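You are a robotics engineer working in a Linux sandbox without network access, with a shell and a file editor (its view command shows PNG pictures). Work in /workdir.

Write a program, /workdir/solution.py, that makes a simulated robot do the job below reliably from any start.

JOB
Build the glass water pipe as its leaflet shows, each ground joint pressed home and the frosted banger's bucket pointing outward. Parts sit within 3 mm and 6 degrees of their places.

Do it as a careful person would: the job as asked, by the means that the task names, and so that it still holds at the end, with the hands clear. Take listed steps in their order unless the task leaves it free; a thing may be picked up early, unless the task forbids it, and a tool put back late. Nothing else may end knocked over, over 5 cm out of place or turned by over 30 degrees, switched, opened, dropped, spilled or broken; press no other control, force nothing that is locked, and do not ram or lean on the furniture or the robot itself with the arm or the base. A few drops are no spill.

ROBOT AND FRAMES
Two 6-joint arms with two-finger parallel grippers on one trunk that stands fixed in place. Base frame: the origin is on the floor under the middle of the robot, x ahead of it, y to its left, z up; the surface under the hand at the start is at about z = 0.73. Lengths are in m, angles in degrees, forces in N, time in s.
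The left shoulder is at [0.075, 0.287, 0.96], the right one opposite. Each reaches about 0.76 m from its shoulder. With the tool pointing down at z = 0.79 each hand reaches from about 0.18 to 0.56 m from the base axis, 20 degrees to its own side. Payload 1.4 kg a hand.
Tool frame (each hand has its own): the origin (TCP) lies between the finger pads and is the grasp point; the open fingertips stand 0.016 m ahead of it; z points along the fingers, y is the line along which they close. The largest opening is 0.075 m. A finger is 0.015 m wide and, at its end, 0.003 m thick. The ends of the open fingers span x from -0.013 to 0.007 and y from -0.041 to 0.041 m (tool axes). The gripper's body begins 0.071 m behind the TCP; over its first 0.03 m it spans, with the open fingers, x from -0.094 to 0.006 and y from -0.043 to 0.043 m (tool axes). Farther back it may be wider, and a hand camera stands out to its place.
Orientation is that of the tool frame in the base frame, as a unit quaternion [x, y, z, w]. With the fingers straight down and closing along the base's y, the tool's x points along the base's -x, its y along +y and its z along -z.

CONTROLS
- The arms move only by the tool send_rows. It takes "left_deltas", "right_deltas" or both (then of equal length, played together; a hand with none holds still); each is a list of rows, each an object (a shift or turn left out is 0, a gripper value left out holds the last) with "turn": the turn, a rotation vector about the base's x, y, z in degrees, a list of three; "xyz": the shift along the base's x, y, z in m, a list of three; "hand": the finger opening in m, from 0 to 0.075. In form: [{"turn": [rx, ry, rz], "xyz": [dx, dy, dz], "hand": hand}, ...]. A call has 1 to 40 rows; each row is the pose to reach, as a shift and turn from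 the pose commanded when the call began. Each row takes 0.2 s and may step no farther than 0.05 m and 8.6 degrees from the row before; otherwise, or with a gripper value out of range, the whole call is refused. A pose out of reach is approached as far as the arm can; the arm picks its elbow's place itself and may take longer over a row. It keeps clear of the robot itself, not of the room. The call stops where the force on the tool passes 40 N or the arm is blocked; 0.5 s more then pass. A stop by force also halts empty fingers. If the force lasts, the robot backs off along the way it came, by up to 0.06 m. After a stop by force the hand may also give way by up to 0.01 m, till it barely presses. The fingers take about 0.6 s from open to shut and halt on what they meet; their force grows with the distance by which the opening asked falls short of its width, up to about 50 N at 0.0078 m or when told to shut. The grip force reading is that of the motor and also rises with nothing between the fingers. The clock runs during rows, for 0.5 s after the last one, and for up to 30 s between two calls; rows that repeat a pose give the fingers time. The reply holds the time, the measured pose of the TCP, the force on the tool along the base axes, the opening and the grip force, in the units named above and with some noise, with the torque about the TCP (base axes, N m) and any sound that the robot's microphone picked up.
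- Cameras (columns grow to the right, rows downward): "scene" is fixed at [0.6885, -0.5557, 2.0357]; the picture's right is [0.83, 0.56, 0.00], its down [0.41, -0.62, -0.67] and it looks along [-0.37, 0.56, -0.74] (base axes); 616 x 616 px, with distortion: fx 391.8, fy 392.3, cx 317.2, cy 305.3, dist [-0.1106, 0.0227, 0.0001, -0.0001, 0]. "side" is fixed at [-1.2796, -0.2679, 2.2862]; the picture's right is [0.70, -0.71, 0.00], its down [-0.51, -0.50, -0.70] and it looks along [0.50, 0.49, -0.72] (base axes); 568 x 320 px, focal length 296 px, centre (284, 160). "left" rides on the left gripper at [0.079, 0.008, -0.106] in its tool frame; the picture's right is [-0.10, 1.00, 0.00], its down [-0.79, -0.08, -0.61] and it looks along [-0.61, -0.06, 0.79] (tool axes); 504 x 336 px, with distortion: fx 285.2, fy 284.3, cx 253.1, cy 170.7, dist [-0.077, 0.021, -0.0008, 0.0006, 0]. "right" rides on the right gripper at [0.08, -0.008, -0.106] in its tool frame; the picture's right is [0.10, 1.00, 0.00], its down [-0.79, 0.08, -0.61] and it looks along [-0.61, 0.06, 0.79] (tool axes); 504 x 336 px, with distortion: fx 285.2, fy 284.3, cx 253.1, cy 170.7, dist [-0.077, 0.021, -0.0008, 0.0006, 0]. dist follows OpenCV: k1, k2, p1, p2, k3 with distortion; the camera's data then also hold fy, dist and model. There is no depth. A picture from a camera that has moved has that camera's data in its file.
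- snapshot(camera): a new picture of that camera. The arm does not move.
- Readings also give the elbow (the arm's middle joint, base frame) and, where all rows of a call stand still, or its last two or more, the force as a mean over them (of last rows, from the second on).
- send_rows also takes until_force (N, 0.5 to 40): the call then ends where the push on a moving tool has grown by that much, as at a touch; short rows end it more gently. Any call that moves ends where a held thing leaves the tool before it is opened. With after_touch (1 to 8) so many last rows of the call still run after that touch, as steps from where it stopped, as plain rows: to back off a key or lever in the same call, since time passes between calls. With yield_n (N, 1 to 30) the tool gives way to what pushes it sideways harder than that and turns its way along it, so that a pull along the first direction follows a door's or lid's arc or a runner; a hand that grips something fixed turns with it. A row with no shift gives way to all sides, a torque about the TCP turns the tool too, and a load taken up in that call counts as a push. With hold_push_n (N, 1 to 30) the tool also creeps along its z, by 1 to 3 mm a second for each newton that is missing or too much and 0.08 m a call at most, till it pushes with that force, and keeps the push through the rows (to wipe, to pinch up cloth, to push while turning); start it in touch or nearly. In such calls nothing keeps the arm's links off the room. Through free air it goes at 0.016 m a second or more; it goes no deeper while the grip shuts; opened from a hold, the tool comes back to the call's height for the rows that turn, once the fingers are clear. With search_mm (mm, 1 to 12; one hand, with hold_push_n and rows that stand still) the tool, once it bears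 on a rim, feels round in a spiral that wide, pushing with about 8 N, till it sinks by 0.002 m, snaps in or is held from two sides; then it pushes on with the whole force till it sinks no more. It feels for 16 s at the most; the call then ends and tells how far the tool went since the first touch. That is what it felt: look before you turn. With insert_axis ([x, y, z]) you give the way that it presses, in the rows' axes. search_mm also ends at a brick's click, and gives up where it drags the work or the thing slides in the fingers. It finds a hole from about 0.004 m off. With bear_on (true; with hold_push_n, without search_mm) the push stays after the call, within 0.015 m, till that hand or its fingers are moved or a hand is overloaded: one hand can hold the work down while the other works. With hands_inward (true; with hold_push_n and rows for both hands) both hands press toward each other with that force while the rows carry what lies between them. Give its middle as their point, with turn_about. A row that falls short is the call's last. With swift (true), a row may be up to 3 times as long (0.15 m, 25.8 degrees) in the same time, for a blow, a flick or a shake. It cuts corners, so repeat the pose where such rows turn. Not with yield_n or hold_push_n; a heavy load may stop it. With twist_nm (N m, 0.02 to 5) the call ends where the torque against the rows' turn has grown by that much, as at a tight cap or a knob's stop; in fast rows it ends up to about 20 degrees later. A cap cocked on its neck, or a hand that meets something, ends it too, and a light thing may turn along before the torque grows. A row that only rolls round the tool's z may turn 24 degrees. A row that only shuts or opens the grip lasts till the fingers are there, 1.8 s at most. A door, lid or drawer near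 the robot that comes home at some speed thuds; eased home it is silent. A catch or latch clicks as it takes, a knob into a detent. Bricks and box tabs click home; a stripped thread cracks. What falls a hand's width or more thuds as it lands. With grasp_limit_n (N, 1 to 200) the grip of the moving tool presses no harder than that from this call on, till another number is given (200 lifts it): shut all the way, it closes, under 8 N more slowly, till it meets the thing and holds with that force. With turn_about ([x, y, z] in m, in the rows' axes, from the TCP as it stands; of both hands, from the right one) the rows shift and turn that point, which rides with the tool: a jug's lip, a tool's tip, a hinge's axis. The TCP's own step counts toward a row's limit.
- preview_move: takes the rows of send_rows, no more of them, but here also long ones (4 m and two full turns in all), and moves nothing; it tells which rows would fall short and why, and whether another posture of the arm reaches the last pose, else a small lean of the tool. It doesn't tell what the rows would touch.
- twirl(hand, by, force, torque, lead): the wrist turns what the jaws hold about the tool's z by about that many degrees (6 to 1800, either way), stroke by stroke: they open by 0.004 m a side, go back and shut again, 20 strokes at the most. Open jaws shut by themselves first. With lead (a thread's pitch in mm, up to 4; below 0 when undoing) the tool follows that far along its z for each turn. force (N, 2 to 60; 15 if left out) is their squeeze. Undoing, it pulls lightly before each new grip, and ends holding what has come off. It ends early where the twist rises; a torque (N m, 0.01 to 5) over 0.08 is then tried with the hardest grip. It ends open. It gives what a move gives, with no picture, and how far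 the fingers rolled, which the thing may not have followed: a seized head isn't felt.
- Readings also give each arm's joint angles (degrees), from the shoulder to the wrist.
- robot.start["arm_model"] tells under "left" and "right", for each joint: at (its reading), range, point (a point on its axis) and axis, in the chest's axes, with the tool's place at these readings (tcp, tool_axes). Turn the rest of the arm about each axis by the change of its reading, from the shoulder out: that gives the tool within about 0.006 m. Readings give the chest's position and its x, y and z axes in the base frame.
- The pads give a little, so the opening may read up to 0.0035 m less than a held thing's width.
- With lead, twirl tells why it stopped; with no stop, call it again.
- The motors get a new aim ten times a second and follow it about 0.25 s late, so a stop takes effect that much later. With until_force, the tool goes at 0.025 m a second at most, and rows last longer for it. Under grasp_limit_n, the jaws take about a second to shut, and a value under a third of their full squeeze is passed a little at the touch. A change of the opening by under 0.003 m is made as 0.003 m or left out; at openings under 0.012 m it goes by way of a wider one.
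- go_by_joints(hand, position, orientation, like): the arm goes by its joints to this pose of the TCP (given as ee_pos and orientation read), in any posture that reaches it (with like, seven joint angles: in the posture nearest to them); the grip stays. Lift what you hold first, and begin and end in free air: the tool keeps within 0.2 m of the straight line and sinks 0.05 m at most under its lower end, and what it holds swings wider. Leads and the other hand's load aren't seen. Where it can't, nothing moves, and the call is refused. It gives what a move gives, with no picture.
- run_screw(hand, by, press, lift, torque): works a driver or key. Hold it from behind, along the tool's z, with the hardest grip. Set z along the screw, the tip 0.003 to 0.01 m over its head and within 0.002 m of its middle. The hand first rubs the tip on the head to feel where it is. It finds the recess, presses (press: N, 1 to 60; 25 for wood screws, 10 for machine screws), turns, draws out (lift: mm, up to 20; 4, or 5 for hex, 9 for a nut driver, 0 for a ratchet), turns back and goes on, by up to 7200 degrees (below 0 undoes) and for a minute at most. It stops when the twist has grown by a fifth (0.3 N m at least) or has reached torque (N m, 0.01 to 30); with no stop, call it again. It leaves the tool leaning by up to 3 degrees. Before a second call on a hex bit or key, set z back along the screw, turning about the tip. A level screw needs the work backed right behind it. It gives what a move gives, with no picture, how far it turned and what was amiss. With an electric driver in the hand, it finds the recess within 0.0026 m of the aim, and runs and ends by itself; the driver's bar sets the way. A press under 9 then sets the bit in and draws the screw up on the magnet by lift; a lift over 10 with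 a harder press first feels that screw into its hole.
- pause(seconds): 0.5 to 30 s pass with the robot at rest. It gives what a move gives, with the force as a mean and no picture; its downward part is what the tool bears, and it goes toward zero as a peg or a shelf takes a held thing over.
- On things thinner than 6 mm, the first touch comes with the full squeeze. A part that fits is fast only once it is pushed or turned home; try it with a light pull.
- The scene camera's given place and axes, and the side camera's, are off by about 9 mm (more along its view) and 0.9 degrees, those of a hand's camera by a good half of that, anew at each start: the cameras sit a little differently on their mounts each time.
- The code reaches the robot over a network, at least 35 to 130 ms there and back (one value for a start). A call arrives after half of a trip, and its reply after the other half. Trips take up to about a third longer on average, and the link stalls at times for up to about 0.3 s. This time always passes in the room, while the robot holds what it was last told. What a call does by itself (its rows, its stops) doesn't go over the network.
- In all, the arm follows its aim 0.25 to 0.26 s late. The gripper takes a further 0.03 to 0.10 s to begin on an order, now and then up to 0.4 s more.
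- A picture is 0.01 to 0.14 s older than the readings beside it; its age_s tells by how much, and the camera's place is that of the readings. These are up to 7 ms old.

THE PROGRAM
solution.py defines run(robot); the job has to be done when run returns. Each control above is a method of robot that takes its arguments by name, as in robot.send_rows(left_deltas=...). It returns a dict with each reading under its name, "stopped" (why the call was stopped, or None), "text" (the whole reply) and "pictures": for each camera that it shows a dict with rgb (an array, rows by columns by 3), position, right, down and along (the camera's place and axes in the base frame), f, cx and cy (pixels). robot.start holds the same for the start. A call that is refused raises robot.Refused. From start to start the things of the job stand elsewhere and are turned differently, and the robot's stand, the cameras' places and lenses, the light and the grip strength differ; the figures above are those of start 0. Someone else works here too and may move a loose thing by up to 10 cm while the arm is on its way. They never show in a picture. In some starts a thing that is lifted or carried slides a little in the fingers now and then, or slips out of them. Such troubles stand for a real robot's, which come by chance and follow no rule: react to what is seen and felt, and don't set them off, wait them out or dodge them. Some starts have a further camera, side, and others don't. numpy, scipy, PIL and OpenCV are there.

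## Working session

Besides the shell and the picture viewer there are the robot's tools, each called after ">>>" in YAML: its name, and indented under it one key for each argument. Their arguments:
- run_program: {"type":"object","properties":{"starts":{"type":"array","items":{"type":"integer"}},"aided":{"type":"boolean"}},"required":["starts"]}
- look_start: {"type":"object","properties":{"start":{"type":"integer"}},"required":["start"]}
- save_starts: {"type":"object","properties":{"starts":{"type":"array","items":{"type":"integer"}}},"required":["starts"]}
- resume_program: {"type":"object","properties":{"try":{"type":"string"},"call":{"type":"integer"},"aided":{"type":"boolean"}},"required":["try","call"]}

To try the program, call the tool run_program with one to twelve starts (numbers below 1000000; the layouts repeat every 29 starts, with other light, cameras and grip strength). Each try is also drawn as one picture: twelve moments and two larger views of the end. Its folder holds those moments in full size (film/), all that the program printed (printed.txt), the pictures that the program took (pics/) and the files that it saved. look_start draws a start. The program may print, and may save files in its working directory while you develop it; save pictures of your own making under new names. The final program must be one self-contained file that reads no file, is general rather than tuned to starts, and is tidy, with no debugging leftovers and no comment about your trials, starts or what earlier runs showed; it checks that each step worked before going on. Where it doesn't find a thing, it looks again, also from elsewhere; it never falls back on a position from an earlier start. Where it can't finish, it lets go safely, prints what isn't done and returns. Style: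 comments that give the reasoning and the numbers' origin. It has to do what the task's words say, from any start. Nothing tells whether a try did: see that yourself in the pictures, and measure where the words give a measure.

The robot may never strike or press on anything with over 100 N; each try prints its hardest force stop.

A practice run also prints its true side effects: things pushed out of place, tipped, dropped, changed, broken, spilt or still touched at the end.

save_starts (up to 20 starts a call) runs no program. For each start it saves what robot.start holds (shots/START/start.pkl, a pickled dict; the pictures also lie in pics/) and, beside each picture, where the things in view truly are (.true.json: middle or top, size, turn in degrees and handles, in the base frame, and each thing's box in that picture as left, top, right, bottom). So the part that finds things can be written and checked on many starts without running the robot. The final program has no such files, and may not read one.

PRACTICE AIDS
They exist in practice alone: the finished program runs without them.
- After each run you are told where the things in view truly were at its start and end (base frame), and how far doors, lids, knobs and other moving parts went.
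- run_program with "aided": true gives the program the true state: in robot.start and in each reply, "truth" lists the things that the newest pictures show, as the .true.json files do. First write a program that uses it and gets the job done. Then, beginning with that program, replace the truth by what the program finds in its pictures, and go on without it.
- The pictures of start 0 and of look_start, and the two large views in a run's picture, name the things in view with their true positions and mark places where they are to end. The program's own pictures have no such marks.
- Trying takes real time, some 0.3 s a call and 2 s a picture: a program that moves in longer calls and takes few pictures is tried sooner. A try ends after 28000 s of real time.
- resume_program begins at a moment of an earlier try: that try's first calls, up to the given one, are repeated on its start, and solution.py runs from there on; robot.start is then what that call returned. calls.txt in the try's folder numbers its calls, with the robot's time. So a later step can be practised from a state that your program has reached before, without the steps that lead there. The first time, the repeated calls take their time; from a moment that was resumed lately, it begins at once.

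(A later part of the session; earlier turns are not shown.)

```bash
cd /workdir; cat src/00_head.py src/20_kin.py; cat src/55_plan.py
```

```text
"""Builds the stacking glass water pipe in the order of its leaflet.

A joint takes a part only within about 2 mm, while the arms' readings are off by several times that. So all work is
done by sight. The hand cameras' pictures are split into the looks of the kit's things, the outlines of their known
shapes are fitted to those, and the same fit keeps track of the arms' own errors. One hand carries a part while the
other one's camera watches the joint from the side. A ground joint is pressed until it is heard to snap home.
No place is assumed: the base, the racks and the parts are looked for, and looked for again when they have moved.
"""
import base64
import copy
import functools
import itertools
import lzma

import cv2
import numpy as np
from numpy.lib.stride_tricks import sliding_window_view
from scipy.sparse.csgraph import dijkstra
from scipy.spatial import ConvexHull
from scipy.spatial.transform import Rotation

# ----------------------------------------------------------------------------- the arms
# Joint ranges and link lengths are those of robot.start["arm_model"], turned back to zero angles.
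# side is 1 for the left arm and -1 for the right one, its mirror image.

JOINT_LOW = np.array([-148, -88, 2, -88, 2, -118]) * DEG
JOINT_HIGH = np.array([173, 118, 175, 88, 178, 118]) * DEG
ELBOW_STRAIGHT = np.arctan2(0.06, 0.245)
UPPER_ARM, FOREARM, WRIST_LINK, TOOL_LENGTH, TOOL_OFFSET = 0.264, np.hypot(0.06, 0.245), 0.074, 0.1663, 0.044
# Per N m, what each joint gives beyond its reading: fitted to where the hand cameras find themselves in many postures.
GIVE = np.array([0, 0.044, 0.05, 0.36, 0.88, 0]) * DEG
# N m per radian with which each joint follows its aim: the force reading over the joints' lag while pressing.
STIFFNESS = np.array([80, 80, 80, 10, 10, 10])
MOST_LAG = 12 * DEG  # from about 13 degrees between a joint and its aim, the arm counts as blocked
SHOULDER = {side: np.array([0.06, 0.3 * side, 0.96]) for side in (1, -1)}


def arm_plane(yaw):
    """The level directions along and across the upright plane in which the arm folds."""
    c, s = np.cos(yaw), np.sin(yaw)
    return np.stack([c, s, 0 * c], -1), np.stack([-s, c, 0 * c], -1)


def leaning(angle, first, second):
    return np.cos(angle)[..., None] * first + np.sin(angle)[..., None] * second


def forward(side, q):
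    """Tool pose, and a point on each joint's axis with its direction."""
    q1, q2, q3, q4, q5, q6 = np.moveaxis(q, -1, 0)
    out, across = arm_plane(-side * q1)
    link, hinge = leaning(q2 + q3 + q4, UP, out), leaning(q2 + q3 + q4, out, -UP)
    z = leaning(q5, -side * across, link)
    x = leaning(-side * q6, hinge, np.cross(z, hinge))
    shoulder = SHOULDER[side] + 0.02 * out
    elbow = shoulder + UPPER_ARM * leaning(q2, UP, out)
    fourth = elbow + FOREARM * leaning(q2 + q3 - ELBOW_STRAIGHT, UP, out)
    wrist = fourth + WRIST_LINK * link
    tool = frame(wrist + TOOL_OFFSET * x + TOOL_LENGTH * z, np.stack([x, np.cross(z, x), z], -1))
    points = np.stack([shoulder - 0.02 * out, shoulder, elbow, fourth, wrist, wrist + 0.035 * z], -2)
    return tool, points, np.stack([0 * out - side * UP, across, across, across, -side * hinge, -side * z], -2)


def joints_for(side, pose):
    """Joint angles, elbow up, for a tool pose; out of reach the elbow comes out overstretched."""
    x, z = pose[..., :3, 0], pose[..., :3, 2]
    wrist = pose[..., :3, 3] - TOOL_OFFSET * x - TOOL_LENGTH * z - SHOULDER[side]
    out, across = arm_plane(heading(wrist))
    lean = np.arctan2((z * out).sum(-1), z[..., 2]) % (2 * np.pi)
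    reach = (wrist * out).sum(-1) - WRIST_LINK * np.sin(lean) - 0.02
    rise = wrist[..., 2] - WRIST_LINK * np.cos(lean)
    cosine = (reach ** 2 + rise ** 2 - UPPER_ARM ** 2 - FOREARM ** 2) / (2 * UPPER_ARM * FOREARM)
    bend = np.where(cosine <= 1, np.arccos(np.clip(cosine, -1, 1)), 1 - cosine)
    q2 = np.arctan2(reach, rise) - np.arctan2(FOREARM * np.sin(bend), UPPER_ARM + FOREARM * np.cos(bend))
    q3 = bend + ELBOW_STRAIGHT
    hinge = leaning(lean, out, -UP)
    roll = np.arctan2((x * np.cross(z, hinge)).sum(-1), (x * hinge).sum(-1))
    return np.stack([-side * heading(wrist), q2, q3, lean - q2 - q3, angle_between(z, -side * across), -side * roll], -1)


def joint_margin(q):
    """How far, as an angle, the nearest joint is from its stop. The elbow counts half from straight,
    where a few degrees give next to no further reach, and stops short of folding onto the trunk.
    The fifth joint keeps away from its ends, where the fourth and sixth line up."""
    elbow, fifth = q[..., 2], q[..., 4]
    return np.minimum.reduce([np.minimum(q - JOINT_LOW, JOINT_HIGH - q).min(-1), 150 * DEG - elbow,
                              (elbow - ELBOW_STRAIGHT) / 2 - 5 * DEG, 75 * DEG - abs(fifth - 90 * DEG)])


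def sag(q):
    """By how much each joint gives under the arm's weight: the torque in N m, from rough masses, times GIVE."""
    _, q2, q3, q4, q5, _ = np.moveaxis(q, -1, 0)
    fourth = np.sin(q2 + q3 + q4) * (1.125 + 0.59 * np.sin(q5))
    third = fourth + 5.07 * np.sin(q2 + q3 - ELBOW_STRAIGHT)
    return GIVE * np.stack([0 * q2, third + 8.29 * np.sin(q2), third, fourth, -0.59 * np.cos(q5) * np.cos(q2 + q3 + q4), 0 * q2], -1)


def lag_per_newton(points, axes, through):
    """By how much each joint has to be aimed past its place for a push straight down through a point."""
    return (np.cross(axes, through - points) @ -UP) * (1 / STIFFNESS + GIVE)


def calibration(side):
    """The readings are right, on average, for a tool that points down in the middle of its workspace. An error in a
    joint thus comes with a small motion of the whole arm about its shoulder that makes up for it there.
    Gives that motion for each joint's error, and for the sag."""
    places = np.transpose(combinations((0.34, 0.49), (0.2 * side, 0.43 * side), (0.89, 1.07)))
    q = joints_for(side, frame(places, tool_axes(0.0, 0.0)))
    _, points, axes = forward(side, q)
    by_joint = np.cross(axes, places[:, None] - points).swapaxes(1, 2)
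    undo = -np.linalg.pinv(np.concatenate([np.c_[np.eye(3), skew(SHOULDER[side] - place)] for place in places]))
    return undo @ by_joint.reshape(-1, 6), undo @ (by_joint @ sag(q)[..., None]).ravel()


# ----------------------------------------------------------------------------- planning

BACK_OFF = 0.05      # along the fingers, which takes their tips clear of any part
SPARE = 0.018        # by which the fingers open wider than the part
LEAST_SPARE = 0.007  # the same where it lies close to something; the aim is good to 2 mm a side
LIFT = 0.045         # takes any part out of its hole in the rack
FIRM_PUSH = 22       # N; nearly twice what a ground joint takes to snap home
GOOD_ENOUGH = 3.2    # merit of a move that needs no search for a regrasp; the best have about 4.7
PARK = {side: frame((0.29, 0.43 * side, 1.02), tool_axes(0.0, 25 * DEG)) for side in (1, -1)}


class Grips:
    """The ways to hold a part: tool poses in its frame, with width, worth and the push that each may give.

    The fingers close across one of its cylinders, pitched by any angle to the cylinder's axis. A grip on a mere
    rim, or on what goes into the socket, only serves to turn the part over, and may give no push."""

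    def __init__(self, part):
        poses, widths, worths, pushes = [], [], [], []
        for solid in part.solids:
            for z0, z1, r0, slope in zip(solid.z0, solid.z1, solid.r0, solid.slope):
                in_socket = solid is part.solids[0] and z0 < (SEATS[part.name][2] - 0.1) * MM
                rim = z1 - z0 < 5 * MM
                if abs(slope) > 0.05 or z1 - z0 < (3.4 if part.round else 9) * MM or in_socket and not part.round:
                    continue
                height, depth, pitch, spin = combinations(
                    np.linspace(z0 + 2 * MM, z1 - 2 * MM, 1 if rim else 4), np.array([0, 6, 11]) * MM,
                    np.arange(-175, 180, 10) * DEG, [0.0] if part.round else np.arange(24) * 15 * DEG)
                tools = frame(np.outer(height, UP), tool_axes(spin, pitch)) @ frame(np.outer(-depth, UP))
                contact = self.contact(tools, z0, z1)
                width, tools = 2 * max(r0, r0 + slope * (z1 - z0)), solid.pose @ tools
                good = contact > min(4 * MM, 0.9 * (z1 - z0))
                # No wider piece of the part may come between the fingers, even 2 mm off the aim.
                for miss in (-2 * MM, 2 * MM):
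                    points = hand_points(shifted(tools[good], miss * solid.pose[:3, 2]), width + 1 * MM)
                    room = clearance_from(part.solids, frame(), points.reshape(-1, 3), 0.045)
                    good[good] = (room.reshape(points.shape[:2]) > HAND_RADII).all(1)
                # Held far beside its foot, a part aims badly. A push there pries, and from about 1 N m on tips the base.
                lever = length(carry(solid.pose, np.outer(height[good], UP))[:, :2])
                poses += [tools[good]]
                widths += [np.full(good.sum(), width)]
                worths += [np.minimum(contact[good] / (14 * MM), 1) - 15 * depth[good] - 750 * lever ** 2]
                pushes += [np.minimum(0.75 / np.maximum(lever, 1e-3), 0 if rim or in_socket else 30)]
        self.poses, self.widths, self.worths, self.pushes = map(np.concatenate, (poses, widths, worths, pushes))

    @staticmethod
    def contact(tools, z0, z1):
        """Length of the cylinder's axis that lies on the pads, 2 mm inside the fingers' edges."""
        x, _, z = np.moveaxis(carry(inverse(tools), np.outer(np.linspace(z0, z1, 24), UP)), -1, 0) / MM
        at, far, _ = np.array(FINGER_SECTIONS[::-1]).T
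        return ((abs(z - 0.5) < 12.5) & (x < 6) & (x > np.interp(z, at, far) + 2)).mean(1) * (z1 - z0)


def resting(part, axes):
    """The part's pose with these axes in which it touches a level top and has its middle over the origin."""
    return frame(np.r_[-(axes @ part.middle)[:2], -(part.skin @ axes[2]).min()], axes)


def rest_poses(part):
    """How a part can rest on a level top, the steadiest way first."""
    normals = -ConvexHull(part.skin).equations[:, :3]
    if part.round:
        outline = np.c_[np.hypot(*part.skin[:, :2].T), part.skin[:, 2]]
        flat = -ConvexHull(np.r_[outline, outline * (-1, 1)]).equations
        normals = np.c_[abs(flat[:, 0]), 0 * flat[:, 0], flat[:, 1]]
    heights = (((part.skin.mean(0) if part.round else part.middle) - part.skin) @ normals.T).max(0)
    kept = []
    for k in np.argsort(heights):
        near = angle_between(normals, normals[k]) < 25 * DEG
        if heights[k] < heights[near].min() + 1 * MM and all(angle_between(normals[k], n) > 12 * DEG for n in kept):
            kept.append(normals[k])
    return np.array([resting(part, swing(normal, UP)) for normal in kept])


def backed_off(pose, by=BACK_OFF):
    return shifted(pose, -by * pose[..., :3, 2])


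class Move:
    """Taking a part with a grip (the tool's pose in its frame) and bringing it to the pose goal."""

    def __init__(self, merit, arm, grip, width, spare, push, goal, to_seat):
        self.merit, self.arm, self.grip, self.width, self.spare, self.push = merit, arm, grip, width, spare, push
        self.goal, self.to_seat = goal, to_seat


class Planner:
    """Finds grips, viewpoints and ways for the arms that keep clear of everything known."""

    def __init__(self, world):
        self.world, self.random = world, np.random.default_rng(0)
        self.grips = {name: Grips(world.bodies[name]) for name in SEATS}
        self.failed = []  # tool poses at which something went wrong; others are tried first

    def room(self, arm, poses, opening, ignore=(), close=(), sweep=(0,)):
        """Clearance of the arm and its load at each tool pose, with the other arm shifted by each of sweep. The
        fingertips may come 6 mm nearer to the table and to the bodies in close, since a touch there is harmless."""
        world = self.world
        _, joints, axes = arm.placed(arm.reading_at(poses))
        forearm = np.stack([joints[:, 3] + share * (joints[:, 2] - joints[:, 3]) for share in (0, 0.25, 0.5)]
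                           + [joints[:, 4] + share * WRIST_MOTOR * arm.side * axes[:, 4] for share in (0.55, 0.92)], 1)
        loads = [body for body in world.known_bodies() if body.parent is arm and body not in ignore]
        points = np.concatenate([hand_points(poses, opening), forearm]
                                + [carry(poses @ body.local, body.skin) for body in loads], 1)
        radii, leeway = np.zeros((2, points.shape[1]))
        radii[:len(HAND_RADII) + 5] = np.r_[HAND_RADII, [0.05] * 5]
        leeway[np.flatnonzero(HAND_POINTS[:, 2] > -0.02)] = 6 * MM
        room, flat = points[..., 2] - TABLE_Z + leeway, points.reshape(-1, 3)
        # The leaflet and the robot are known less well than the glass, so they get a wider berth.
        things = [(body.solids, body.pose, leeway if body in close else -0.01 if body.solids is LEAFLET else 0)
                  for body in world.known_bodies() if body not in ignore and body not in loads]
        things += [(PLATFORM, frame(), -0.005)]
        if world.bench is not None:
            things += [(CORNER, world.bench, 0)]
            room = np.minimum(room, BENCH_HALF_WIDTH - abs(points[..., 1] - world.bench[1, 3]))
        things += [(solids, shifted(pose, by), -0.015) for solids, pose in world.arms[-arm.side].whole() for by in sweep]
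        for solids, pose, allowance in things:
            room = np.minimum(room, clearance_from(solids, pose, flat, 0.1).reshape(room.shape) + allowance)
        return (room - radii).min(1)

    def merit(self, arm, poses, widths, lift, part, close, spare):
        """How good each tool pose is for closing on the part or letting it go; -inf where it will not do.
        Room counts up to 12 mm and the joints' margin up to 12 degrees, as the arm's errors stay well within those.
        Fingers that close level, and a wrist near the middle of its range, are preferred."""
        merit = np.full(len(poses), -np.inf)
        index = np.flatnonzero((abs(poses[:, 2, 1]) < 0.3) & (poses[:, 2, 2] < 0.1))
        poses, widths = poses[index], widths[index]
        q = arm.reading_at(np.array([poses, shifted(poses, lift * UP), backed_off(poses)]))
        q, margin = q[0], joint_margin(q).min(0)
        room = np.where(margin > 4 * DEG, 1.0, -1.0)
        for tools, opening in ((poses, widths + spare), (poses, widths), (backed_off(poses), widths + spare)):
            left = np.flatnonzero(room > 2 * MM)
            for batch in (left[first:first + 300] for first in range(0, len(left), 300)):
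                room[batch] = np.minimum(room[batch], self.room(arm, tools[batch], opening[batch], [part], close, ()))
        ease = np.minimum(room / (12 * MM), 1) + np.minimum(margin / (12 * DEG), 1)
        strain = abs(poses[:, 2, 1]) + 0.1 * abs(q[:, 5]) + 0.1 * abs(q[:, 4] - np.pi / 2)
        for failed in self.failed:
            strain += 0.7 * (abs((poses - failed) * (1, 1, 1, 10)).max((1, 2)) < 0.35)
< truncated lines 253-258 >
... poses[:, None]
        if part.round:
            axis = poses[..., :3, 2]
            tilted = turn(np.multiply.outer(angle_between(axis, UP), (0, 1, 0)))
            poses = (upright(poses[..., :3, 3], heading(axis)) @ frame(axes=tilted)
                     @ upright((0, 0, 0), np.arange(24) * 15 * DEG))
        tools = poses[:, None] @ grips[:, None]
        widths = np.broadcast_to(widths[:, None], tools.shape[:3]).ravel()
        merit = self.merit(arm, tools.reshape(-1, 4, 4), widths, lift, part, close, spare).reshape(tools.shape[:3])
        return merit.max(2), poses[np.arange(len(poses))[:, None], merit.argmax(2)]

    def rate_seat(self, arm, part, grips, widths):
        """Like rate, at the part's seat. A low pitch lets the camera see the joint and spares the soft wrist.
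        The banger can also be stood in its socket with its bucket turned aside, at the cost of another move."""
        spins = np.zeros(1) if part.round else np.r_[-120:-29:15, 0, 30:121:15] * DEG
        merit, poses = self.rate(arm, part, self.world.seat(part) @ upright((0, 0, 0), spins), grips, widths,
                                 CLEAR_HEIGHTS[part.name] + 0.02, [self.world.bodies[SEATS[part.name][0]]])
        pitch = angle_between(grips[:, :3, 2], -UP) * np.where(grips[:, 2, 0] < 0, 1, -1.5)
        merit -= 0.8 * abs(pitch - 12 * DEG) + 1.5 * (spins != 0)[:, None]
        return merit.max(0), poses[merit.argmax(0), np.arange(len(grips))]

    def rate_pick(self, arm, part, grips, widths, spare):
        supports = [self.world.base, *self.world.racks.values(), part.parent]
        merit, poses = self.rate(arm, part, part.pose[None], grips, widths, LIFT, supports, spare)
        return merit[0], poses[0]

    def rests(self, part):
        """How the part can be left on the table: in each steady rest and, on a wide foot, so nearly upright
        that it will right itself. The banger is also stood up, to be caught by its bucket."""
        rests, lean = rest_poses(part), self.steadiness(part, frame()) - 12 * DEG
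        rests = [rest[:3, :3] for k, rest in enumerate(rests) if abs(rest[2, 2]) < 0.9
                 and (k == 0 or (self.steadiness(part, rest) > 10 * DEG if part.round else k == 1))]
        return rests + [np.eye(3), turn((0, lean, 0))] * bool(lean > 8 * DEG or not part.round)

    def places(self, part, axes):
        """Poses on the table, which begins 0.26 m before the kit's middle, for a part that is tilted
        like these axes, with 25 mm to spare for rolling."""
        count = 30 if axes[2, 2] > 0.9 else 200
        spots = self.world.bench[:3, 3] + self.random.uniform((-0.18, -0.42, 0), (0.06, 0.42, 0), (4 * count, 3))
        poses = upright(spots, self.random.uniform(-np.pi, np.pi, len(spots))) @ resting(part, axes)
        points = carry(poses, part.skin)
        room = np.min([clearance_from(body.solids, body.pose, points.reshape(-1, 3)).reshape(points.shape[:2]).min(1)
                       for body in self.world.known_bodies() if body is not part], 0)
        return poses[room > 0.025][:count]

    @staticmethod
    def steadiness(part, rest):
        """The angle by which a part at rest has to tip lengthwise before it falls."""
        x, _, z = carry(rest, part.skin).T
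        foot = x[z < 0.5 * MM] - x.mean()
        return np.arctan2(min(foot.max(), -foot.min()), z.mean())

    def spread_out(self, grips, merit, count):
        """So many grips that will do: the best of each direction, and others at random if those are too few."""
        chosen, usable = [], np.argsort(-merit)[:(merit > -np.inf).sum()]
        for k in usable:
            if len(chosen) < count and all(abs(grips[k, :3, :3] - grips[j, :3, :3]).max() > 0.1 for j in chosen):
                chosen.append(k)
        return np.array(chosen + list(self.random.permutation(np.setdiff1d(usable, chosen))), int)[:count]

    def move(self, merit, arm, part, k, spare, start, goal, to_seat):
        """The move with the part's grip k, which was rated with the part spun to start and to goal."""
        grips, spin = self.grips[part.name], inverse(part.pose) @ start
        return Move(merit, arm, spin @ grips.poses[k], grips.widths[k], spare, grips.pushes[k], goal @ inverse(spin), to_seat)

    def seat_worths(self, part):
        """For each arm: what each grip is worth for seating the part, and the part's pose then. A grip that cannot
        press a joint home costs a second one, in which nothing else matters as much."""
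        grips, worths = self.grips[part.name], {}
        cost = 0 if part.name in DROP_IN else 6 if self.world.in_socket(part) else 0.4
        for arm in self.world.arms.values():
            merit, poses = self.rate_seat(arm, part, grips.poses, grips.widths)
            merit[grips.pushes == 0] = -np.inf
            lags = lag_per_newton(*arm.placed(arm.reading_at(poses @ grips.poses))[1:], poses[:, None, :3, 3])
            push = np.minimum(grips.pushes, MOST_LAG / abs(lags).max(1))
            worths[arm] = merit + grips.worths - cost * np.maximum(1 - push / FIRM_PUSH, 0), poses
        return worths

    def stopovers(self, part, worths):
        """The places on the table from which the part is best taken to its seat, with that move's merit.
        Where there is no such move, it is still some gain if the part gets nearer to upright, or else
        just into the open and crosswise to the arm, where the wrist can pitch farthest to raise it."""
        grips, chosen = self.grips[part.name], []
        for places in (self.places(part, axes) for axes in self.rests(part)):
            gain = places[:, 2, 2] - part.pose[2, 2]
            onward = np.where(gain > 0.3, gain - 3, 0.5 * abs(places[:, 1, 2]) - 4.4)
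            for arm, (worth, _) in worths.items():
                few = self.spread_out(grips.poses, worth, 20 if part.round else 60)
                if len(few):
                    merit = self.rate(arm, part, places, grips.poses[few], grips.widths[few], LIFT)[0]
                    onward = np.maximum(onward, (merit + worth[few]).max(1))
            best = np.argsort(-onward)[:50]
            chosen.append((places[best], onward[best]))
        return map(np.concatenate, zip(*chosen))

    def next_move(self, part, spare, earlier):
        """The pick and the put-down that bring the part to its seat, or else to a place on the table
        from where a new grip will: a lying part is first turned so that it points at the arm. Each of the
        earlier moves with it counts against another stopover, as a part seldom stays just as it was left."""
        grips, worths, moves = self.grips[part.name], self.seat_worths(part), []
        for arm, (worth, goals) in worths.items():
            fit = np.flatnonzero(worth > -np.inf)
            if len(fit):
                merit, starts = self.rate_pick(arm, part, grips.poses[fit], grips.widths[fit], spare)
                best = (merit + worth[fit]).argmax()
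                k = fit[best]
                moves.append(self.move(merit[best] + worth[k], arm, part, k, spare, starts[best], goals[k], True))
        if not self.world.in_socket(part) and all(move.merit < GOOD_ENOUGH for move in moves):
            places, onward = self.stopovers(part, worths)
            for arm in worths:
                picks, starts = self.rate_pick(arm, part, grips.poses, grips.widths, spare)
                few = self.spread_out(grips.poses, picks + grips.worths, 25 if part.round else 60)
                if len(few):
                    merit, goals = self.rate(arm, part, places, grips.poses[few], grips.widths[few], LIFT)
                    # The worse of the two moves counts most, and a regrasp has to gain something.
                    first = merit + (picks + grips.worths)[few] - 0.8
                    merit = 0.8 * np.minimum(first, onward[:, None]) + 0.1 * (first + onward[:, None]) - 0.5 - 0.3 * earlier
                    place, k = np.unravel_index(merit.argmax(), merit.shape)
                    moves.append(self.move(merit.max(), arm, part, few[k], spare, starts[few[k]], goals[place, k], False))
        return max((move for move in moves if move.merit > -5), default=None, key=lambda move: move.merit)

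    def put_down(self, part):
        """The best pose on the table for the part as it sits in the hand now: at worst, tilted as it is."""
        arm, (places, onward) = part.parent, self.stopovers(part, self.seat_worths(part))
        places = np.concatenate([places] + [self.places(part, axes) for axes in self.rests(part) + [part.pose[:3, :3]]])
        onward = np.r_[np.maximum(onward, 0), np.zeros(len(places) - len(onward))]
        merit, goals = self.rate(arm, part, places, inverse(part.local)[None], np.array([arm.opening]), LIFT)
        return goals[(merit[:, 0] + onward).argmax(), 0]

    def stroke(self, part):
        """For a loose part that no grip fits: a level stroke of the shut fingers through its middle that pushes it
        toward more room, and rather toward the robot. Gives the arm and the tool's first and last pose, or None."""
        world, points, strokes = self.world, carry(part.pose, part.skin), []
        low, high = points[:, 2].min(), points[:, 2].max()
        way, behind, share, yaw, pitch = combinations(np.arange(16) * np.pi / 8, (0.4, 0.7, 1), (0.3, 0.6, 0.85),
                                                      np.arange(-80, 81, 40) * DEG, (0, 25 * DEG))
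        ways = np.c_[np.cos(way), np.sin(way), 0 * way]
        others = [body for body in world.known_bodies() if body is not part and carry(body.pose, body.skin)[:, 2].max() > low + 5 * MM]
        ahead = points + np.multiply.outer((0.01, 0.025, 0.045), ways)[:, :, None]
        room = np.min([clearance_from(body.solids, body.pose, ahead.reshape(-1, 3), 0.04) for body in others], 0)
        room = room.reshape(ahead.shape[:3]).min(2)
        gain = np.where(room.min(0) > -2 * MM, room[2] / 0.02 - share, -np.inf) + np.sign(world.bench[0, 3] - 0.08 - part.centre[0]) * ways[:, 0]
        for arm in world.arms.values():
            tips = np.c_[np.tile(part.centre[:2], (len(way), 1)), low + share * (high - low)]
            middles = backed_off(frame(tips, tool_axes(heading(part.centre - SHOULDER[arm.side]) + yaw, pitch)), 0.015)
            first, last = shifted(middles, -ways * (behind * part.radius + 0.01)[:, None]), shifted(middles, 0.015 * ways)
            merit, supports = gain.copy(), [world.base, *world.racks.values()]
            for poses, ignore in ((first, ()), (backed_off(first), ()), (middles, [part]), (last, [part]), (backed_off(last), [part])):
                left = np.flatnonzero((merit > -np.inf) & (joint_margin(arm.reading_at(poses)) > 4 * DEG))
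                clear = left[self.room(arm, poses[left], 0.0, ignore, supports) > 3 * MM]
                merit[np.setdiff1d(np.arange(len(merit)), clear)] = -np.inf
            strokes.append((merit.max(), arm, first[merit.argmax()], last[merit.argmax()]))
        best = max(strokes, key=lambda stroke: stroke[0])
        return best[1:] if best[0] > -np.inf else None

    def viewpoint(self, arm, target, distance, unlike=(), ignore=(), sweep=(0,)):
        """A tool pose whose camera sees the target from about this distance, clear of the fingers
        in the picture and, as far as can be, square to the directions in unlike."""
        yaw, pitch, far, side = combinations(np.arange(-120, 121, 15), np.arange(-25, 70, 13), (1, 1.25, 1.55), (-0.35, 0, 0.35))
        tools = frame(axes=tool_axes(heading(target - SHOULDER[arm.side]) + yaw * DEG, pitch * DEG))
        cameras = tools @ arm.mount
        sights = (cameras[:, :3, :3] @ unit(np.c_[side, 0 * side - 0.24, 0 * side + 1])[..., None])[..., 0]
        tools = shifted(tools, target - sights * (far * distance)[:, None] - cameras[:, :3, 3])
        q = arm.reading_at(tools)
        # The hand stays above any part that may be lying about unseen.
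        keep = (joint_margin(q) > 6 * DEG) & (hand_points(tools, arm.opening)[..., 2].min(1) > TABLE_Z + 0.07)
        tools, sights, q, far, side = tools[keep], sights[keep], q[keep], far[keep], side[keep]
        if not len(tools):
            return None
        room = self.room(arm, tools, arm.opening, sweep=sweep)
        hidden = np.zeros(len(tools))
        for offset in np.r_[np.eye(3), -np.eye(3)] * 0.012:
            hidden += np.any([first_hit([solid], pose, target + offset, -sights) < far * distance
                              for owner, solid, pose in self.world.screens(arm) if owner is not arm and owner not in ignore], 0)
        merit = np.minimum(room / 0.04, 1) - 0.3 * hidden - (far - 1) - 0.2 * abs(side) - 0.05 * length(q - arm.q)
        for other in unlike:
            merit += 2 * length(np.cross(sights, unit(other))) / len(unlike)
        merit[room < 0.02] = -np.inf
        return tools[merit.argmax()] if merit.max() > -np.inf else None

    def route(self, arm, goal, least):
        """Joint angles along a clear way to a goal with at least this room, and the room at each; None if there is none.
        The way is the cheapest through a few raised poses, whose legs are checked only as they are needed."""
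        ends = np.array([arm.pose, goal])
        raised = [shifted(ends, height * UP + back * unit((SHOULDER[arm.side] - ends[:, :3, 3]) * (1, 1, 0)))
                  for height, back in ((0.03, 0), (0.07, 0), (0.13, 0), (0.06, 0.07), (0.14, 0.1), (0, 0.08))]
        q = arm.reading_at(np.concatenate([ends, backed_off(ends), PARK[arm.side][None]] + raised))
        q = np.r_[q, q[:2].mean(0) + self.random.normal(size=(12, 6)) * (0.2, 0.3, 0.3, 0.3, 0.2, 0.2)]
        poses = arm.placed(q)[0]
        room = self.room(arm, poses, arm.opening)
        if room[1] < least or joint_margin(q[1]) < 0.5 * DEG:
            return None
        floor = min(0.012, room[0] - 2 * MM, room[1] - 2 * MM)
        keep = np.r_[True, True, (joint_margin(q[2:]) > 3 * DEG) & (room[2:] > floor)]
        q, poses = q[keep], poses[keep]
        cost = length(poses[:, None, :3, 3] - poses[:, :3, 3]) + 0.1 * length(q[:, None] - q) + 0.02
        legs = {}
        while True:
            total, previous = dijkstra(cost, indices=0, return_predecessors=True)
            if np.isinf(total[1]):
                return None
            stops = [1]
            while stops[0]:
                stops.insert(0, previous[stops[0]])
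            pairs = list(zip(stops, stops[1:]))
            if all(pair in legs for pair in pairs):
                return [legs[pair] for pair in pairs]
            for a, b in set(pairs) - set(legs):
                along = np.linspace(q[a], q[b], 3 + int(cost[a, b] / 0.012))
                room = self.room(arm, arm.placed(along)[0], arm.opening)
                legs[a, b] = along, room
                crowding = (np.maximum(1 - room / 0.035, 0) ** 2).mean()
                cost[a, b] = cost[a, b] * (1 + 25 * crowding) if room.min() >= floor else np.inf
```

```bash
cd /workdir; cat solution.py; cat mk.sh; cat devtask.py | head -120; grep -c "out of reach" runs/02[789]_*/calls.txt | grep -v ":0"; grep -n "pause" runs/02[789]_*/calls.txt | head -40
```

```text
import numpy as np
def show(tag,r):
    keys=('stops so','clock','left_','right_','chest','head','left joints','right joints','hardest press')
    print(tag,r.get('left_ee_pos'),r.get('left_mean force',r.get('left_contact_force')),r.get('left_joint angles'),'|',' | '.join(l for l in r['text'].split('\n') if not l.startswith(keys)),'stopped=',r.get('stopped'))
def run(robot):
    show('start',robot.start)
    show('pause',robot.pause(seconds=1.5))
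    r=robot.preview_move(left_deltas=[dict(xyz=[0,0,-.004*k]) for k in range(1,6)]);print(list(r.keys()));show('preview down',r)
    r=robot.preview_move(left_deltas=[dict(xyz=[0,0,.004*k]) for k in range(1,6)]);show('preview up',r)
    r=robot.send_rows(left_deltas=[dict(xyz=[0,0,0])]*3);show('zero rows',r)
    try:
        r=robot.go_by_joints(hand='left',position=r['left_ee_pos'],orientation=r['left_orientation'],like=r['left_joint angles']);show('by joints',r)
    except robot.Refused as e: print('refused',e)
    show('pause',robot.pause(seconds=1.0))
    r=robot.send_rows(left_deltas=[dict(hand=.03)]*5);show('open',r)
#!/bin/bash
# development build: library + recorder + a script
cat src/[0-9]*.py devrec.py devtruth.py "$@" > solution.py; python3 -c "import ast;ast.parse(open('solution.py').read())"
# ---- tracing (development only)
import traceback
LOG=[];CUR={'part':None,'robot':None}
def log(*a): r=CUR['robot'];LOG.append('%4d %6.1f '%(r.n,r.clock)+' '.join(str(x) for x in a))
def mm(v): return '['+' '.join('%.1f'%(x*1e3) for x in v)+']'
def nm(x): return getattr(x,'name',None)
def traced(cls,name,after=None,before=None):
    f=getattr(cls,name)
    def g(s,*a,**k):
        if before: before(s,*a,**k)
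        t=time.process_time();r=f(s,*a,**k)
        if after:
            try: after(s,r,time.process_time()-t,*a,**k)
            except Exception: log(traceback.format_exc())
        return r
    setattr(cls,name,g)
class Abort(BaseException): pass
LIMIT=dict(pics=300,setbacks=6)
def t_pic(s,r,dt,arm):
    CUR['pics']=CUR.get('pics',0)+1
    if CUR['pics']>LIMIT['pics'] or CUR.get('setbacks',0)>LIMIT['setbacks']: raise Abort
    for t in getattr(CUR['robot'],'last_truth',[]): CUR['truth'].append(t)
def t_look(s,views,dt,*arms):
    w=s.world;p=CUR['part'];out='look %s %.1fs'%('+'.join(a.name[0] for a in arms),dt);T=CUR['truth'][::-1]
    if p is not None and not p.lost and not w.base.lost:
        par=w.bodies[SEATS[p.name][0]];t=truth_of(p,T);out+=' ag %.2f'%w.agreement(views,p)
        ref=par if isinstance(p.parent,Arm) and length((p.pose-w.seat(p))[:2,3])<.02 or p.parent is par else p.parent if isinstance(p.parent,Body) else None
        if t:
            e=truth_misfit(p,t,p.pose);tr=ref and truth_of(ref,T)
            if tr: e[:3]-=truth_misfit(ref,tr,ref.pose)[:3]
            out+=' err%s%s tilt true %s est %.1f'%('/'+ref.name if tr else '',mm(e),t['tilt'],angle_between(p.pose[:3,2],UP)/DEG)
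        if ref is par: out+=' left %s pag %.2f'%(mm((p.pose-w.seat(p))[:3,3]),w.agreement(views,par))
        if isinstance(p.parent,Arm): out+=' inhand %s'%mm(carry(p.local,p.middle))
    log('   ',out)
def t_install(s,p): CUR['part']=p;CUR['robot'].tag=p.name;log('=====',p.name,'on',nm(p.parent))
def t_move(s,m,dt,p,spare,earlier):
    if m is None: return log('  plan none %.1fs'%dt)
    T=p.pose@m.grip;G=m.goal@m.grip;f=lambda T:'yaw %d pitch %d'%(heading(-T[:3,0]+T[:3,2])/DEG,angle_between(T[:3,2],-UP)/DEG*np.sign(-T[2,0]))
    log('  plan %.1fs'%dt,m.arm.name,'seat' if m.to_seat else 'table %s'%mm(m.goal[:3,3]),'merit %.2f'%m.merit,'grip',mm(m.grip[:3,3]),'w %.0f+%.0f'%(m.width*1e3,spare*1e3),'tilt %d->%d'%(angle_between(p.pose[:3,2],UP)/DEG,angle_between(m.goal[:3,2],UP)/DEG),'pick',f(T),'put',f(G))
def t_play(s,r,dt,arm,aims,opening=None,**k):
    b=brief(s.reply)
    if b or not r or arm.name+'_mean force' in s.reply and len(aims)<14 and abs(s.force(arm)).max()>2.5 or k: log('      play',arm.name[0],len(aims),'F',np.round(s.force(arm),1),'op %.1f'%(arm.opening*1e3),b[:160])
def t_find(s,r,dt,b,*a,**k):
    t=r and truth_of(b,CUR['truth'][::-1]);log('  find',b.name,r,'%.1fs'%dt,mm(truth_misfit(b,t,b.pose)) if t else '')
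traced(Hands,'picture',t_pic);traced(Eyes,'look',t_look,lambda s,*a:CUR.update(truth=[]));traced(Builder,'install',None,t_install);traced(Planner,'next_move',t_move);traced(Hands,'play',t_play);traced(Eyes,'find',t_find)
traced(Eyes,'follow_swing',lambda s,r,dt,p,v:log('    swing %.1fs -> ag %.2f tilt %.0f'%(dt,s.world.agreement(v,p),angle_between(p.pose[:3,2],UP)/DEG)))
traced(Builder,'set_opening',lambda s,r,dt,arm,op:(not r or dt>.05) and log('      set_opening',arm.name,r,'%.2fs'%dt))
traced(Eyes,'confirm',lambda s,r,dt,b,v:(not r or dt>.15) and log('    confirm',b.name,r,'%.2f'%s.world.agreement(v,b)))
for _n in('survey','examine','take','shove','set_down','enter','press_home','present','recover','aim_at','park','inspect'):
    traced(Builder,_n,(lambda n:lambda s,r,dt,*a,**k:n in('aim_at','examine','survey') and r is False and log('  ->',n,r))(_n),(lambda n:lambda s,*a,**k:n not in('aim_at','park') and log('  '+n,a and nm(a[0]) or ''))(_n))
traced(Hands,'settle',lambda s,r,dt,arm,pose,*a,**k:(r is False or length(between(arm.pose,pose)[0])>.003) and log('      settle',r,mm(between(arm.pose,pose)[0])))
traced(Planner,'route',lambda s,r,dt,arm,*a,**k:(r is None or min(x.min() for _,x in r)<.004) and log('      route',arm.name,None if r is None else '%.1f'%(1e3*min(x.min() for _,x in r))))
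_print=print
def print(*a): CUR['setbacks']=CUR.get('setbacks',0)+1;log('PRINT',*a);'on purpose' in str(a) or _print('%d'%CUR['robot'].n,*a)
def run(robot):
    robot=CUR['robot']=Spy(robot);t0=time.time()
    try:
        b=Builder(robot);robot.world=b.world;robot.hands=b.hands
        if 'dev_setup' in globals(): dev_setup(b,robot)
        try: b.build()
        except Abort: print('ABORT')
        b.finish()
        left=[p.name for p in b.parts if p not in b.home]
        print('left',left,'clock %d'%robot.clock,'cpu %d'%time.process_time(),'real %d'%(time.time()-t0),'pics',sum(e['call']=='snapshot' for e in REC))
    except Exception: print(traceback.format_exc()[-700:])
    finally: robot.save();open('log.txt','w').write('\n'.join(LOG)+'\n')
runs/027_start6009/calls.txt:152:152 233.5 s pause
runs/028_start6020/calls.txt:408:408 573.0 s pause
runs/029_start6026/calls.txt:67:67 108.8 s pause
runs/029_start6036/calls.txt:303:303 459.1 s pause
runs/029_start6036/calls.txt:418:418 635.5 s pause
```

```bash
cd /workdir; python3 - <<'E'
p='src/60_motion.py';s=open(p).read()
old=s[s.index('    def play(self, arm, aims'):s.index('    @staticmethod\n    def paced')]
new='''    def play(self, arm, aims, opening=None, **options):
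        """Send the arm through these joint aims, a row each. Tells whether it got through them all."""
        fingers = {} if opening is None else {"hand": float(np.clip(opening, 0, 0.075))}
        for first in range(0, len(aims), 40):
            batch, start, lag = np.array(aims[first:first + 40]), forward(arm.side, self.aim[arm])[0], self.aim[arm] - arm.q
            steps = [between(start, pose) for pose in forward(arm.side, batch)[0]]
            rows = [dict(fingers, xyz=shift.tolist(), turn=(rotvec / DEG).tolist()) for shift, rotvec in steps]
            try:
                self.note(self.robot.send_rows(**{arm.name + "_deltas": rows}, **options))
            except self.robot.Refused:
                return False
            if self.reply["stopped"]:  # the robot then takes the poses where it is for its aims
                self.aim = {each: each.q for each in self.aim}
            elif "out of reach" in self.reply["text"]:
                self.regain_aim(arm, lag)
            else:
                self.aim[arm] = batch[-1]
                continue
            self.note(self.robot.pause(seconds=1.5))  # what has slipped out comes to rest, and the fingers shut
            return False
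        return True

    def regain_aim(self, arm, lag):
        """A row that falls short leaves the aim unknown, and in a push it lies centimetres beyond the tool. A move by
        joints to the pose that is read makes it known again; failing that, the lag is taken to be as it was."""
        reply, self.aim[arm] = self.reply, arm.q
        try:
            self.note(self.robot.go_by_joints(hand=arm.name, position=reply[arm.name + "_ee_pos"],
                                              orientation=reply[arm.name + "_orientation"], like=reply[arm.name + "_joint angles"]))
        except self.robot.Refused:
            self.aim[arm] = arm.q + lag

'''
s=s.replace(old,new);open(p,'w').write(s)
E
sed -n 1,140p src/50_world.py; cat devrec.py | head -60
```

```text
# ----------------------------------------------------------------------------- the gripper

# Camera in the tool's frame as the robot reports it: shift and rotation vector.
MOUNT = {1: (0.0794, 0.0077, -0.107, -0.4967, -0.5474, 1.6014), -1: (0.0797, -0.0077, -0.106, -0.5333, -0.484, 1.4153)}
# Edges of the left gripper's fingers that its camera sees against the background, triangulated
# from pictures at several openings: finger (sign of y), outward direction, corners in mm with y
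# counted from that finger's face. The right gripper is the mirror image.
FINGER_EDGES = [
    (-1, (0, -1, 0), [(8.2, -1.7, 9.7), (8.2, -5.2, -10.5), (8.3, -6.1, -15.9), (8.5, -17.2, -42.9),
                      (8.4, -23.1, -56.4), (8.2, -23.2, -63.2)]),
    (1, (0, 1, 0), [(8.0, 2.2, 9.9), (8.1, 5.2, -7.8), (7.7, 6.8, -14.8), (6.6, 22.0, -48.5), (6.6, 23.0, -53.1),
                    (6.2, 23.4, -66.1)]),
    (-1, (0, 1, 0), [(5.5, -0.3, 14.9), (-6.4, -0.1, 13.9)]),
    (1, (0, -1, 0), [(6.7, 0.1, 14.1), (-6.1, 0.2, 15.2)]),
    (-1, (0, 1, 0), [(-8.9, -0.1, 9.8), (-17.4, -0.1, 0.2), (-30.1, -0.9, -13.9), (-46.8, -2.0, -32.3),
                     (-53.2, -2.4, -39.9)]),
    (1, (0, -1, 0), [(-9.4, 0.1, 9.9), (-17.4, 0.0, 0.1), (-29.5, 0.8, -13.3), (-43.3, 1.8, -28.3)]),
    (1, (0, 0, 1), [(8.3, -29.4, -65.9), (8.2, -13.3, -65.8)])]
# Cross-sections of a finger in mm: place along z, x of its far edge, thickness.
FINGER_SECTIONS = [(14.5, -6.5, 1.4), (-14, -30, 6), (-52, -63, 22.5), (-71, -90, 23.3)]
FINGER = [[(x, y, z) for z, far, thick in pair for x, y in ((8, 0), (8, thick), (far, 0), (far, thick * 0.8))]
          for pair in zip(FINGER_SECTIONS, FINGER_SECTIONS[1:])]
FINGERS = {sign: [Block(OTHER, np.array(piece) * (1, sign, 1)) for piece in FINGER] for sign in (-1, 1)}
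HAND_BODY = [box(OTHER, (-94, 8), (-43, 43), (-92, -65)), rod(OTHER, (-44, 0, -92), (-44, 0, -200), 33)]
HAND_CAMERA = [box(OTHER, (0, 70), (-8, 8), (-130, -115)), box(OTHER, (65, 105), (-26, 26), (-135, -100))]
WRIST_MOTOR = 0.075  # it stands out along the fifth joint's axis
LINKS = [[rod(OTHER, (0, 0, -25), (0, 0, reach / MM + 25), 38)] for reach in (UPPER_ARM, FOREARM, WRIST_LINK, WRIST_MOTOR)]
PLATFORM = [box(OTHER, (-80, 160), (-410, 410), (820, 910))]


def hand_spheres():
    """The gripper as spheres in the tool's frame: middles when shut, radii, and the way (along y) that each opens."""
    z, far, thick = np.array(FINGER_SECTIONS[::-1]).T
    spheres = []
    for at in np.r_[15.5, 11, 5, -2, -9, -17, -27, -38, -50, -62]:
        edge, wall = np.interp(at, z, far) - 1, np.interp(at, z, thick) + 0.5
        spheres += [(x, sign * y, at, 0, sign) for x in np.linspace(8, edge, 2 + int((8 - edge) / 13))
                    for y in (0, wall) for sign in (-1, 1)]
    spheres += [(x, y, -82, 14, 0) for x in np.linspace(-84, -3, 5) for y in np.linspace(-36, 36, 4)]
    spheres += [(-44, 0, at, 40, 0) for at in (-115, -140, -166)]
    spheres += [(x, 0, -122, 10, 0) for x in (10, 35, 60)] + [(85, y, -114, 21, 0) for y in (-8, 8)]
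    spheres = np.array(spheres)
    return spheres[:, :3] * MM, spheres[:, 3] * MM, spheres[:, 4]


HAND_POINTS, HAND_RADII, HAND_OPENS = hand_spheres()


def hand_points(poses, opening):
    """The spheres' middles for a stack of tool poses, with one opening or one for each."""
    spread = np.multiply.outer(opening / 2, HAND_OPENS)[..., None] * poses[:, None, :3, 1]
    return carry(poses, HAND_POINTS) + spread


# ----------------------------------------------------------------------------- what is where

class Body:
    """A rigid thing. Its pose is kept relative to what bears it: a rack, the part below or a hand."""

    def __init__(self, name, solids, first):
        self.name, self.solids, self.states = name, solids, slice(first, first + 6)
        self.parent, self.local, self.missed = None, None, False
        self.round = len(solids) == 1 and isinstance(solids[0], Lathe)
        self.looks = sorted({solid.look for solid in solids})
        self.skin = np.concatenate([carry(solid.pose, solid.skin()) for solid in solids])
        self.middle = (self.skin.min(0) + self.skin.max(0)) / 2
        self.radius = length(self.skin - self.middle).max()

    @property
    def known(self):
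        return self.local is not None and (self.parent is None or self.parent.known)

    @property
    def lost(self):
        """A thing that was missed at its place stays an obstacle there until it is found again."""
        return self.local is None or self.missed or self.parent is not None and self.parent.lost

    @property
    def pose(self):
        return self.local if self.parent is None else self.parent.pose @ self.local

    @property
    def centre(self):
        return carry(self.pose, self.middle)

    def rides_on(self, body):
        return self is body or isinstance(self.parent, Body) and self.parent.rides_on(body)

    def sensitivity(self, size):
        """How the body moves in the world with each of the estimated states."""
        out = np.zeros((6, size)) if self.parent is None else self.parent.sensitivity(size)
        out[:, self.states] = adjoint(self.pose)
        return out

    def save(self):
        return self.local

    def restore(self, saved, step):
        self.local = None if saved is None else saved @ nudge(step)


class Arm:
    """An arm's readings and the errors in them: the camera's seat (6), the joints' zeros (6),
    the place of the whole arm (6) and the play that each joint happens to sit in (6)."""
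    known, lost = True, False
    # Standard deviations. Together they make up the millimetres and 2 to 6 degrees by which the readings are off.
    PLAY = np.array([0.15, 0.08, 0.1, 0.15, 0.2, 0.2]) * DEG
    SPREAD = np.r_[np.array([3.5, 3.5, 5.5]) * MM, [0.35 * DEG] * 3, [0.45 * DEG] * 3, [2 * DEG] * 3, [1 * MM] * 3,
                   [0.12 * DEG] * 3, PLAY]

    def __init__(self, name, side, first):
        self.name, self.side, self.states = name, side, slice(first, first + 24)
        self.errors, self.shoulder = np.zeros(24), frame(SHOULDER[side])
        self.for_zeros, self.for_sag = calibration(side)
        self.q = self.q_seen = self.read = self.reported_mount = self.opening = None

    def set_read(self, pose):
        self.read, self.q = pose, joints_for(self.side, pose)
        self.restore(self.errors, 0)

    def save(self):
        return self.errors

    def restore(self, saved, step):
        self.errors = saved + step
        camera, zeros, place, play = self.errors.reshape(4, 6)
        self.mount, self.slack = nudge(np.array(MOUNT[self.side])) @ nudge(camera), zeros + play
        self.stand = self.shoulder @ nudge(self.for_zeros @ zeros + self.for_sag + place) @ inverse(self.shoulder)
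        self.pose, self.points, self.axes = self.placed(self.q)

    def placed(self, q):
        """Like forward: where the arm truly is when it reads q."""
        tool, points, axes = forward(self.side, q + self.slack + sag(q))
        return self.stand @ tool, carry(self.stand, points), axes @ self.stand[:3, :3].T

    def reading_at(self, pose):
        """The joint angles that the arm reads when its tool truly is at pose."""
        q = joints_for(self.side, inverse(self.stand) @ pose) - self.slack
        return q - sag(q)

# ---- development recorder (not part of the final program)
import pickle,time,zlib
REC=[]
def snapshot_state(world):
    return dict(version=2,arms={s:dict(errors=a.errors.copy(),read=a.read.copy(),opening=a.opening) for s,a in world.arms.items()},
        bodies={n:(None if b.parent is None else b.parent.name,None if b.local is None else b.local.copy(),b.missed) for n,b in world.bodies.items()})
class Spy:
    def __init__(s,robot): s._r=robot;s.start=robot.start;s.Refused=robot.Refused;s.truth={};s.see(robot.start);s.n=0;s.world=None;s.hands=None;s.tag='';s.clock=0
    def see(s,r):
        if r.get('truth') is not None: s.last_truth=r['truth']
        for t in r.get('truth') or []:
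            n=t['name']
            s.truth[n]=t
    def __getattr__(s,name):
        f=getattr(s._r,name)
        def g(**k):
            before=None if s.world is None else snapshot_state(s.world)
            r=f(**k);s.see(r);s.n+=1;s.clock=r.get('clock',s.clock)
            e=dict(n=s.n,call=name,args=k,tag=s.tag,before=before,r={a:b for a,b in r.items() if a not in('pictures',)})
            if r.get('pictures'): e['pics']={c:{a:(b if a!='rgb' else cv2.imencode('.png',b)[1].tobytes()) for a,b in p.items()} for c,p in r['pictures'].items()}
            if s.hands is not None: e['aim']={a.name:np.array(p) for a,p in s.hands.aim.items()}
            REC.append(e);return r
        return g
    def save(s):
        st={a:b for a,b in s.start.items() if a!='pictures'}
        pics={c:{a:(b if a!='rgb' else cv2.imencode('.png',b)[1].tobytes()) for a,b in p.items()} for c,p in s.start.get('pictures',{}).items() if c in('left','right')}
        pickle.dump(dict(start=st,pics=pics,rec=REC,end=None if s.world is None else snapshot_state(s.world)),open('rec.pkl','wb'))
def brief(r):
    keys=('stops so','clock','left_','right_','chest','head','left joints','right joints','hardest press')
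    return ' | '.join(l for l in r['text'].split('\n') if not l.startswith(keys))
```

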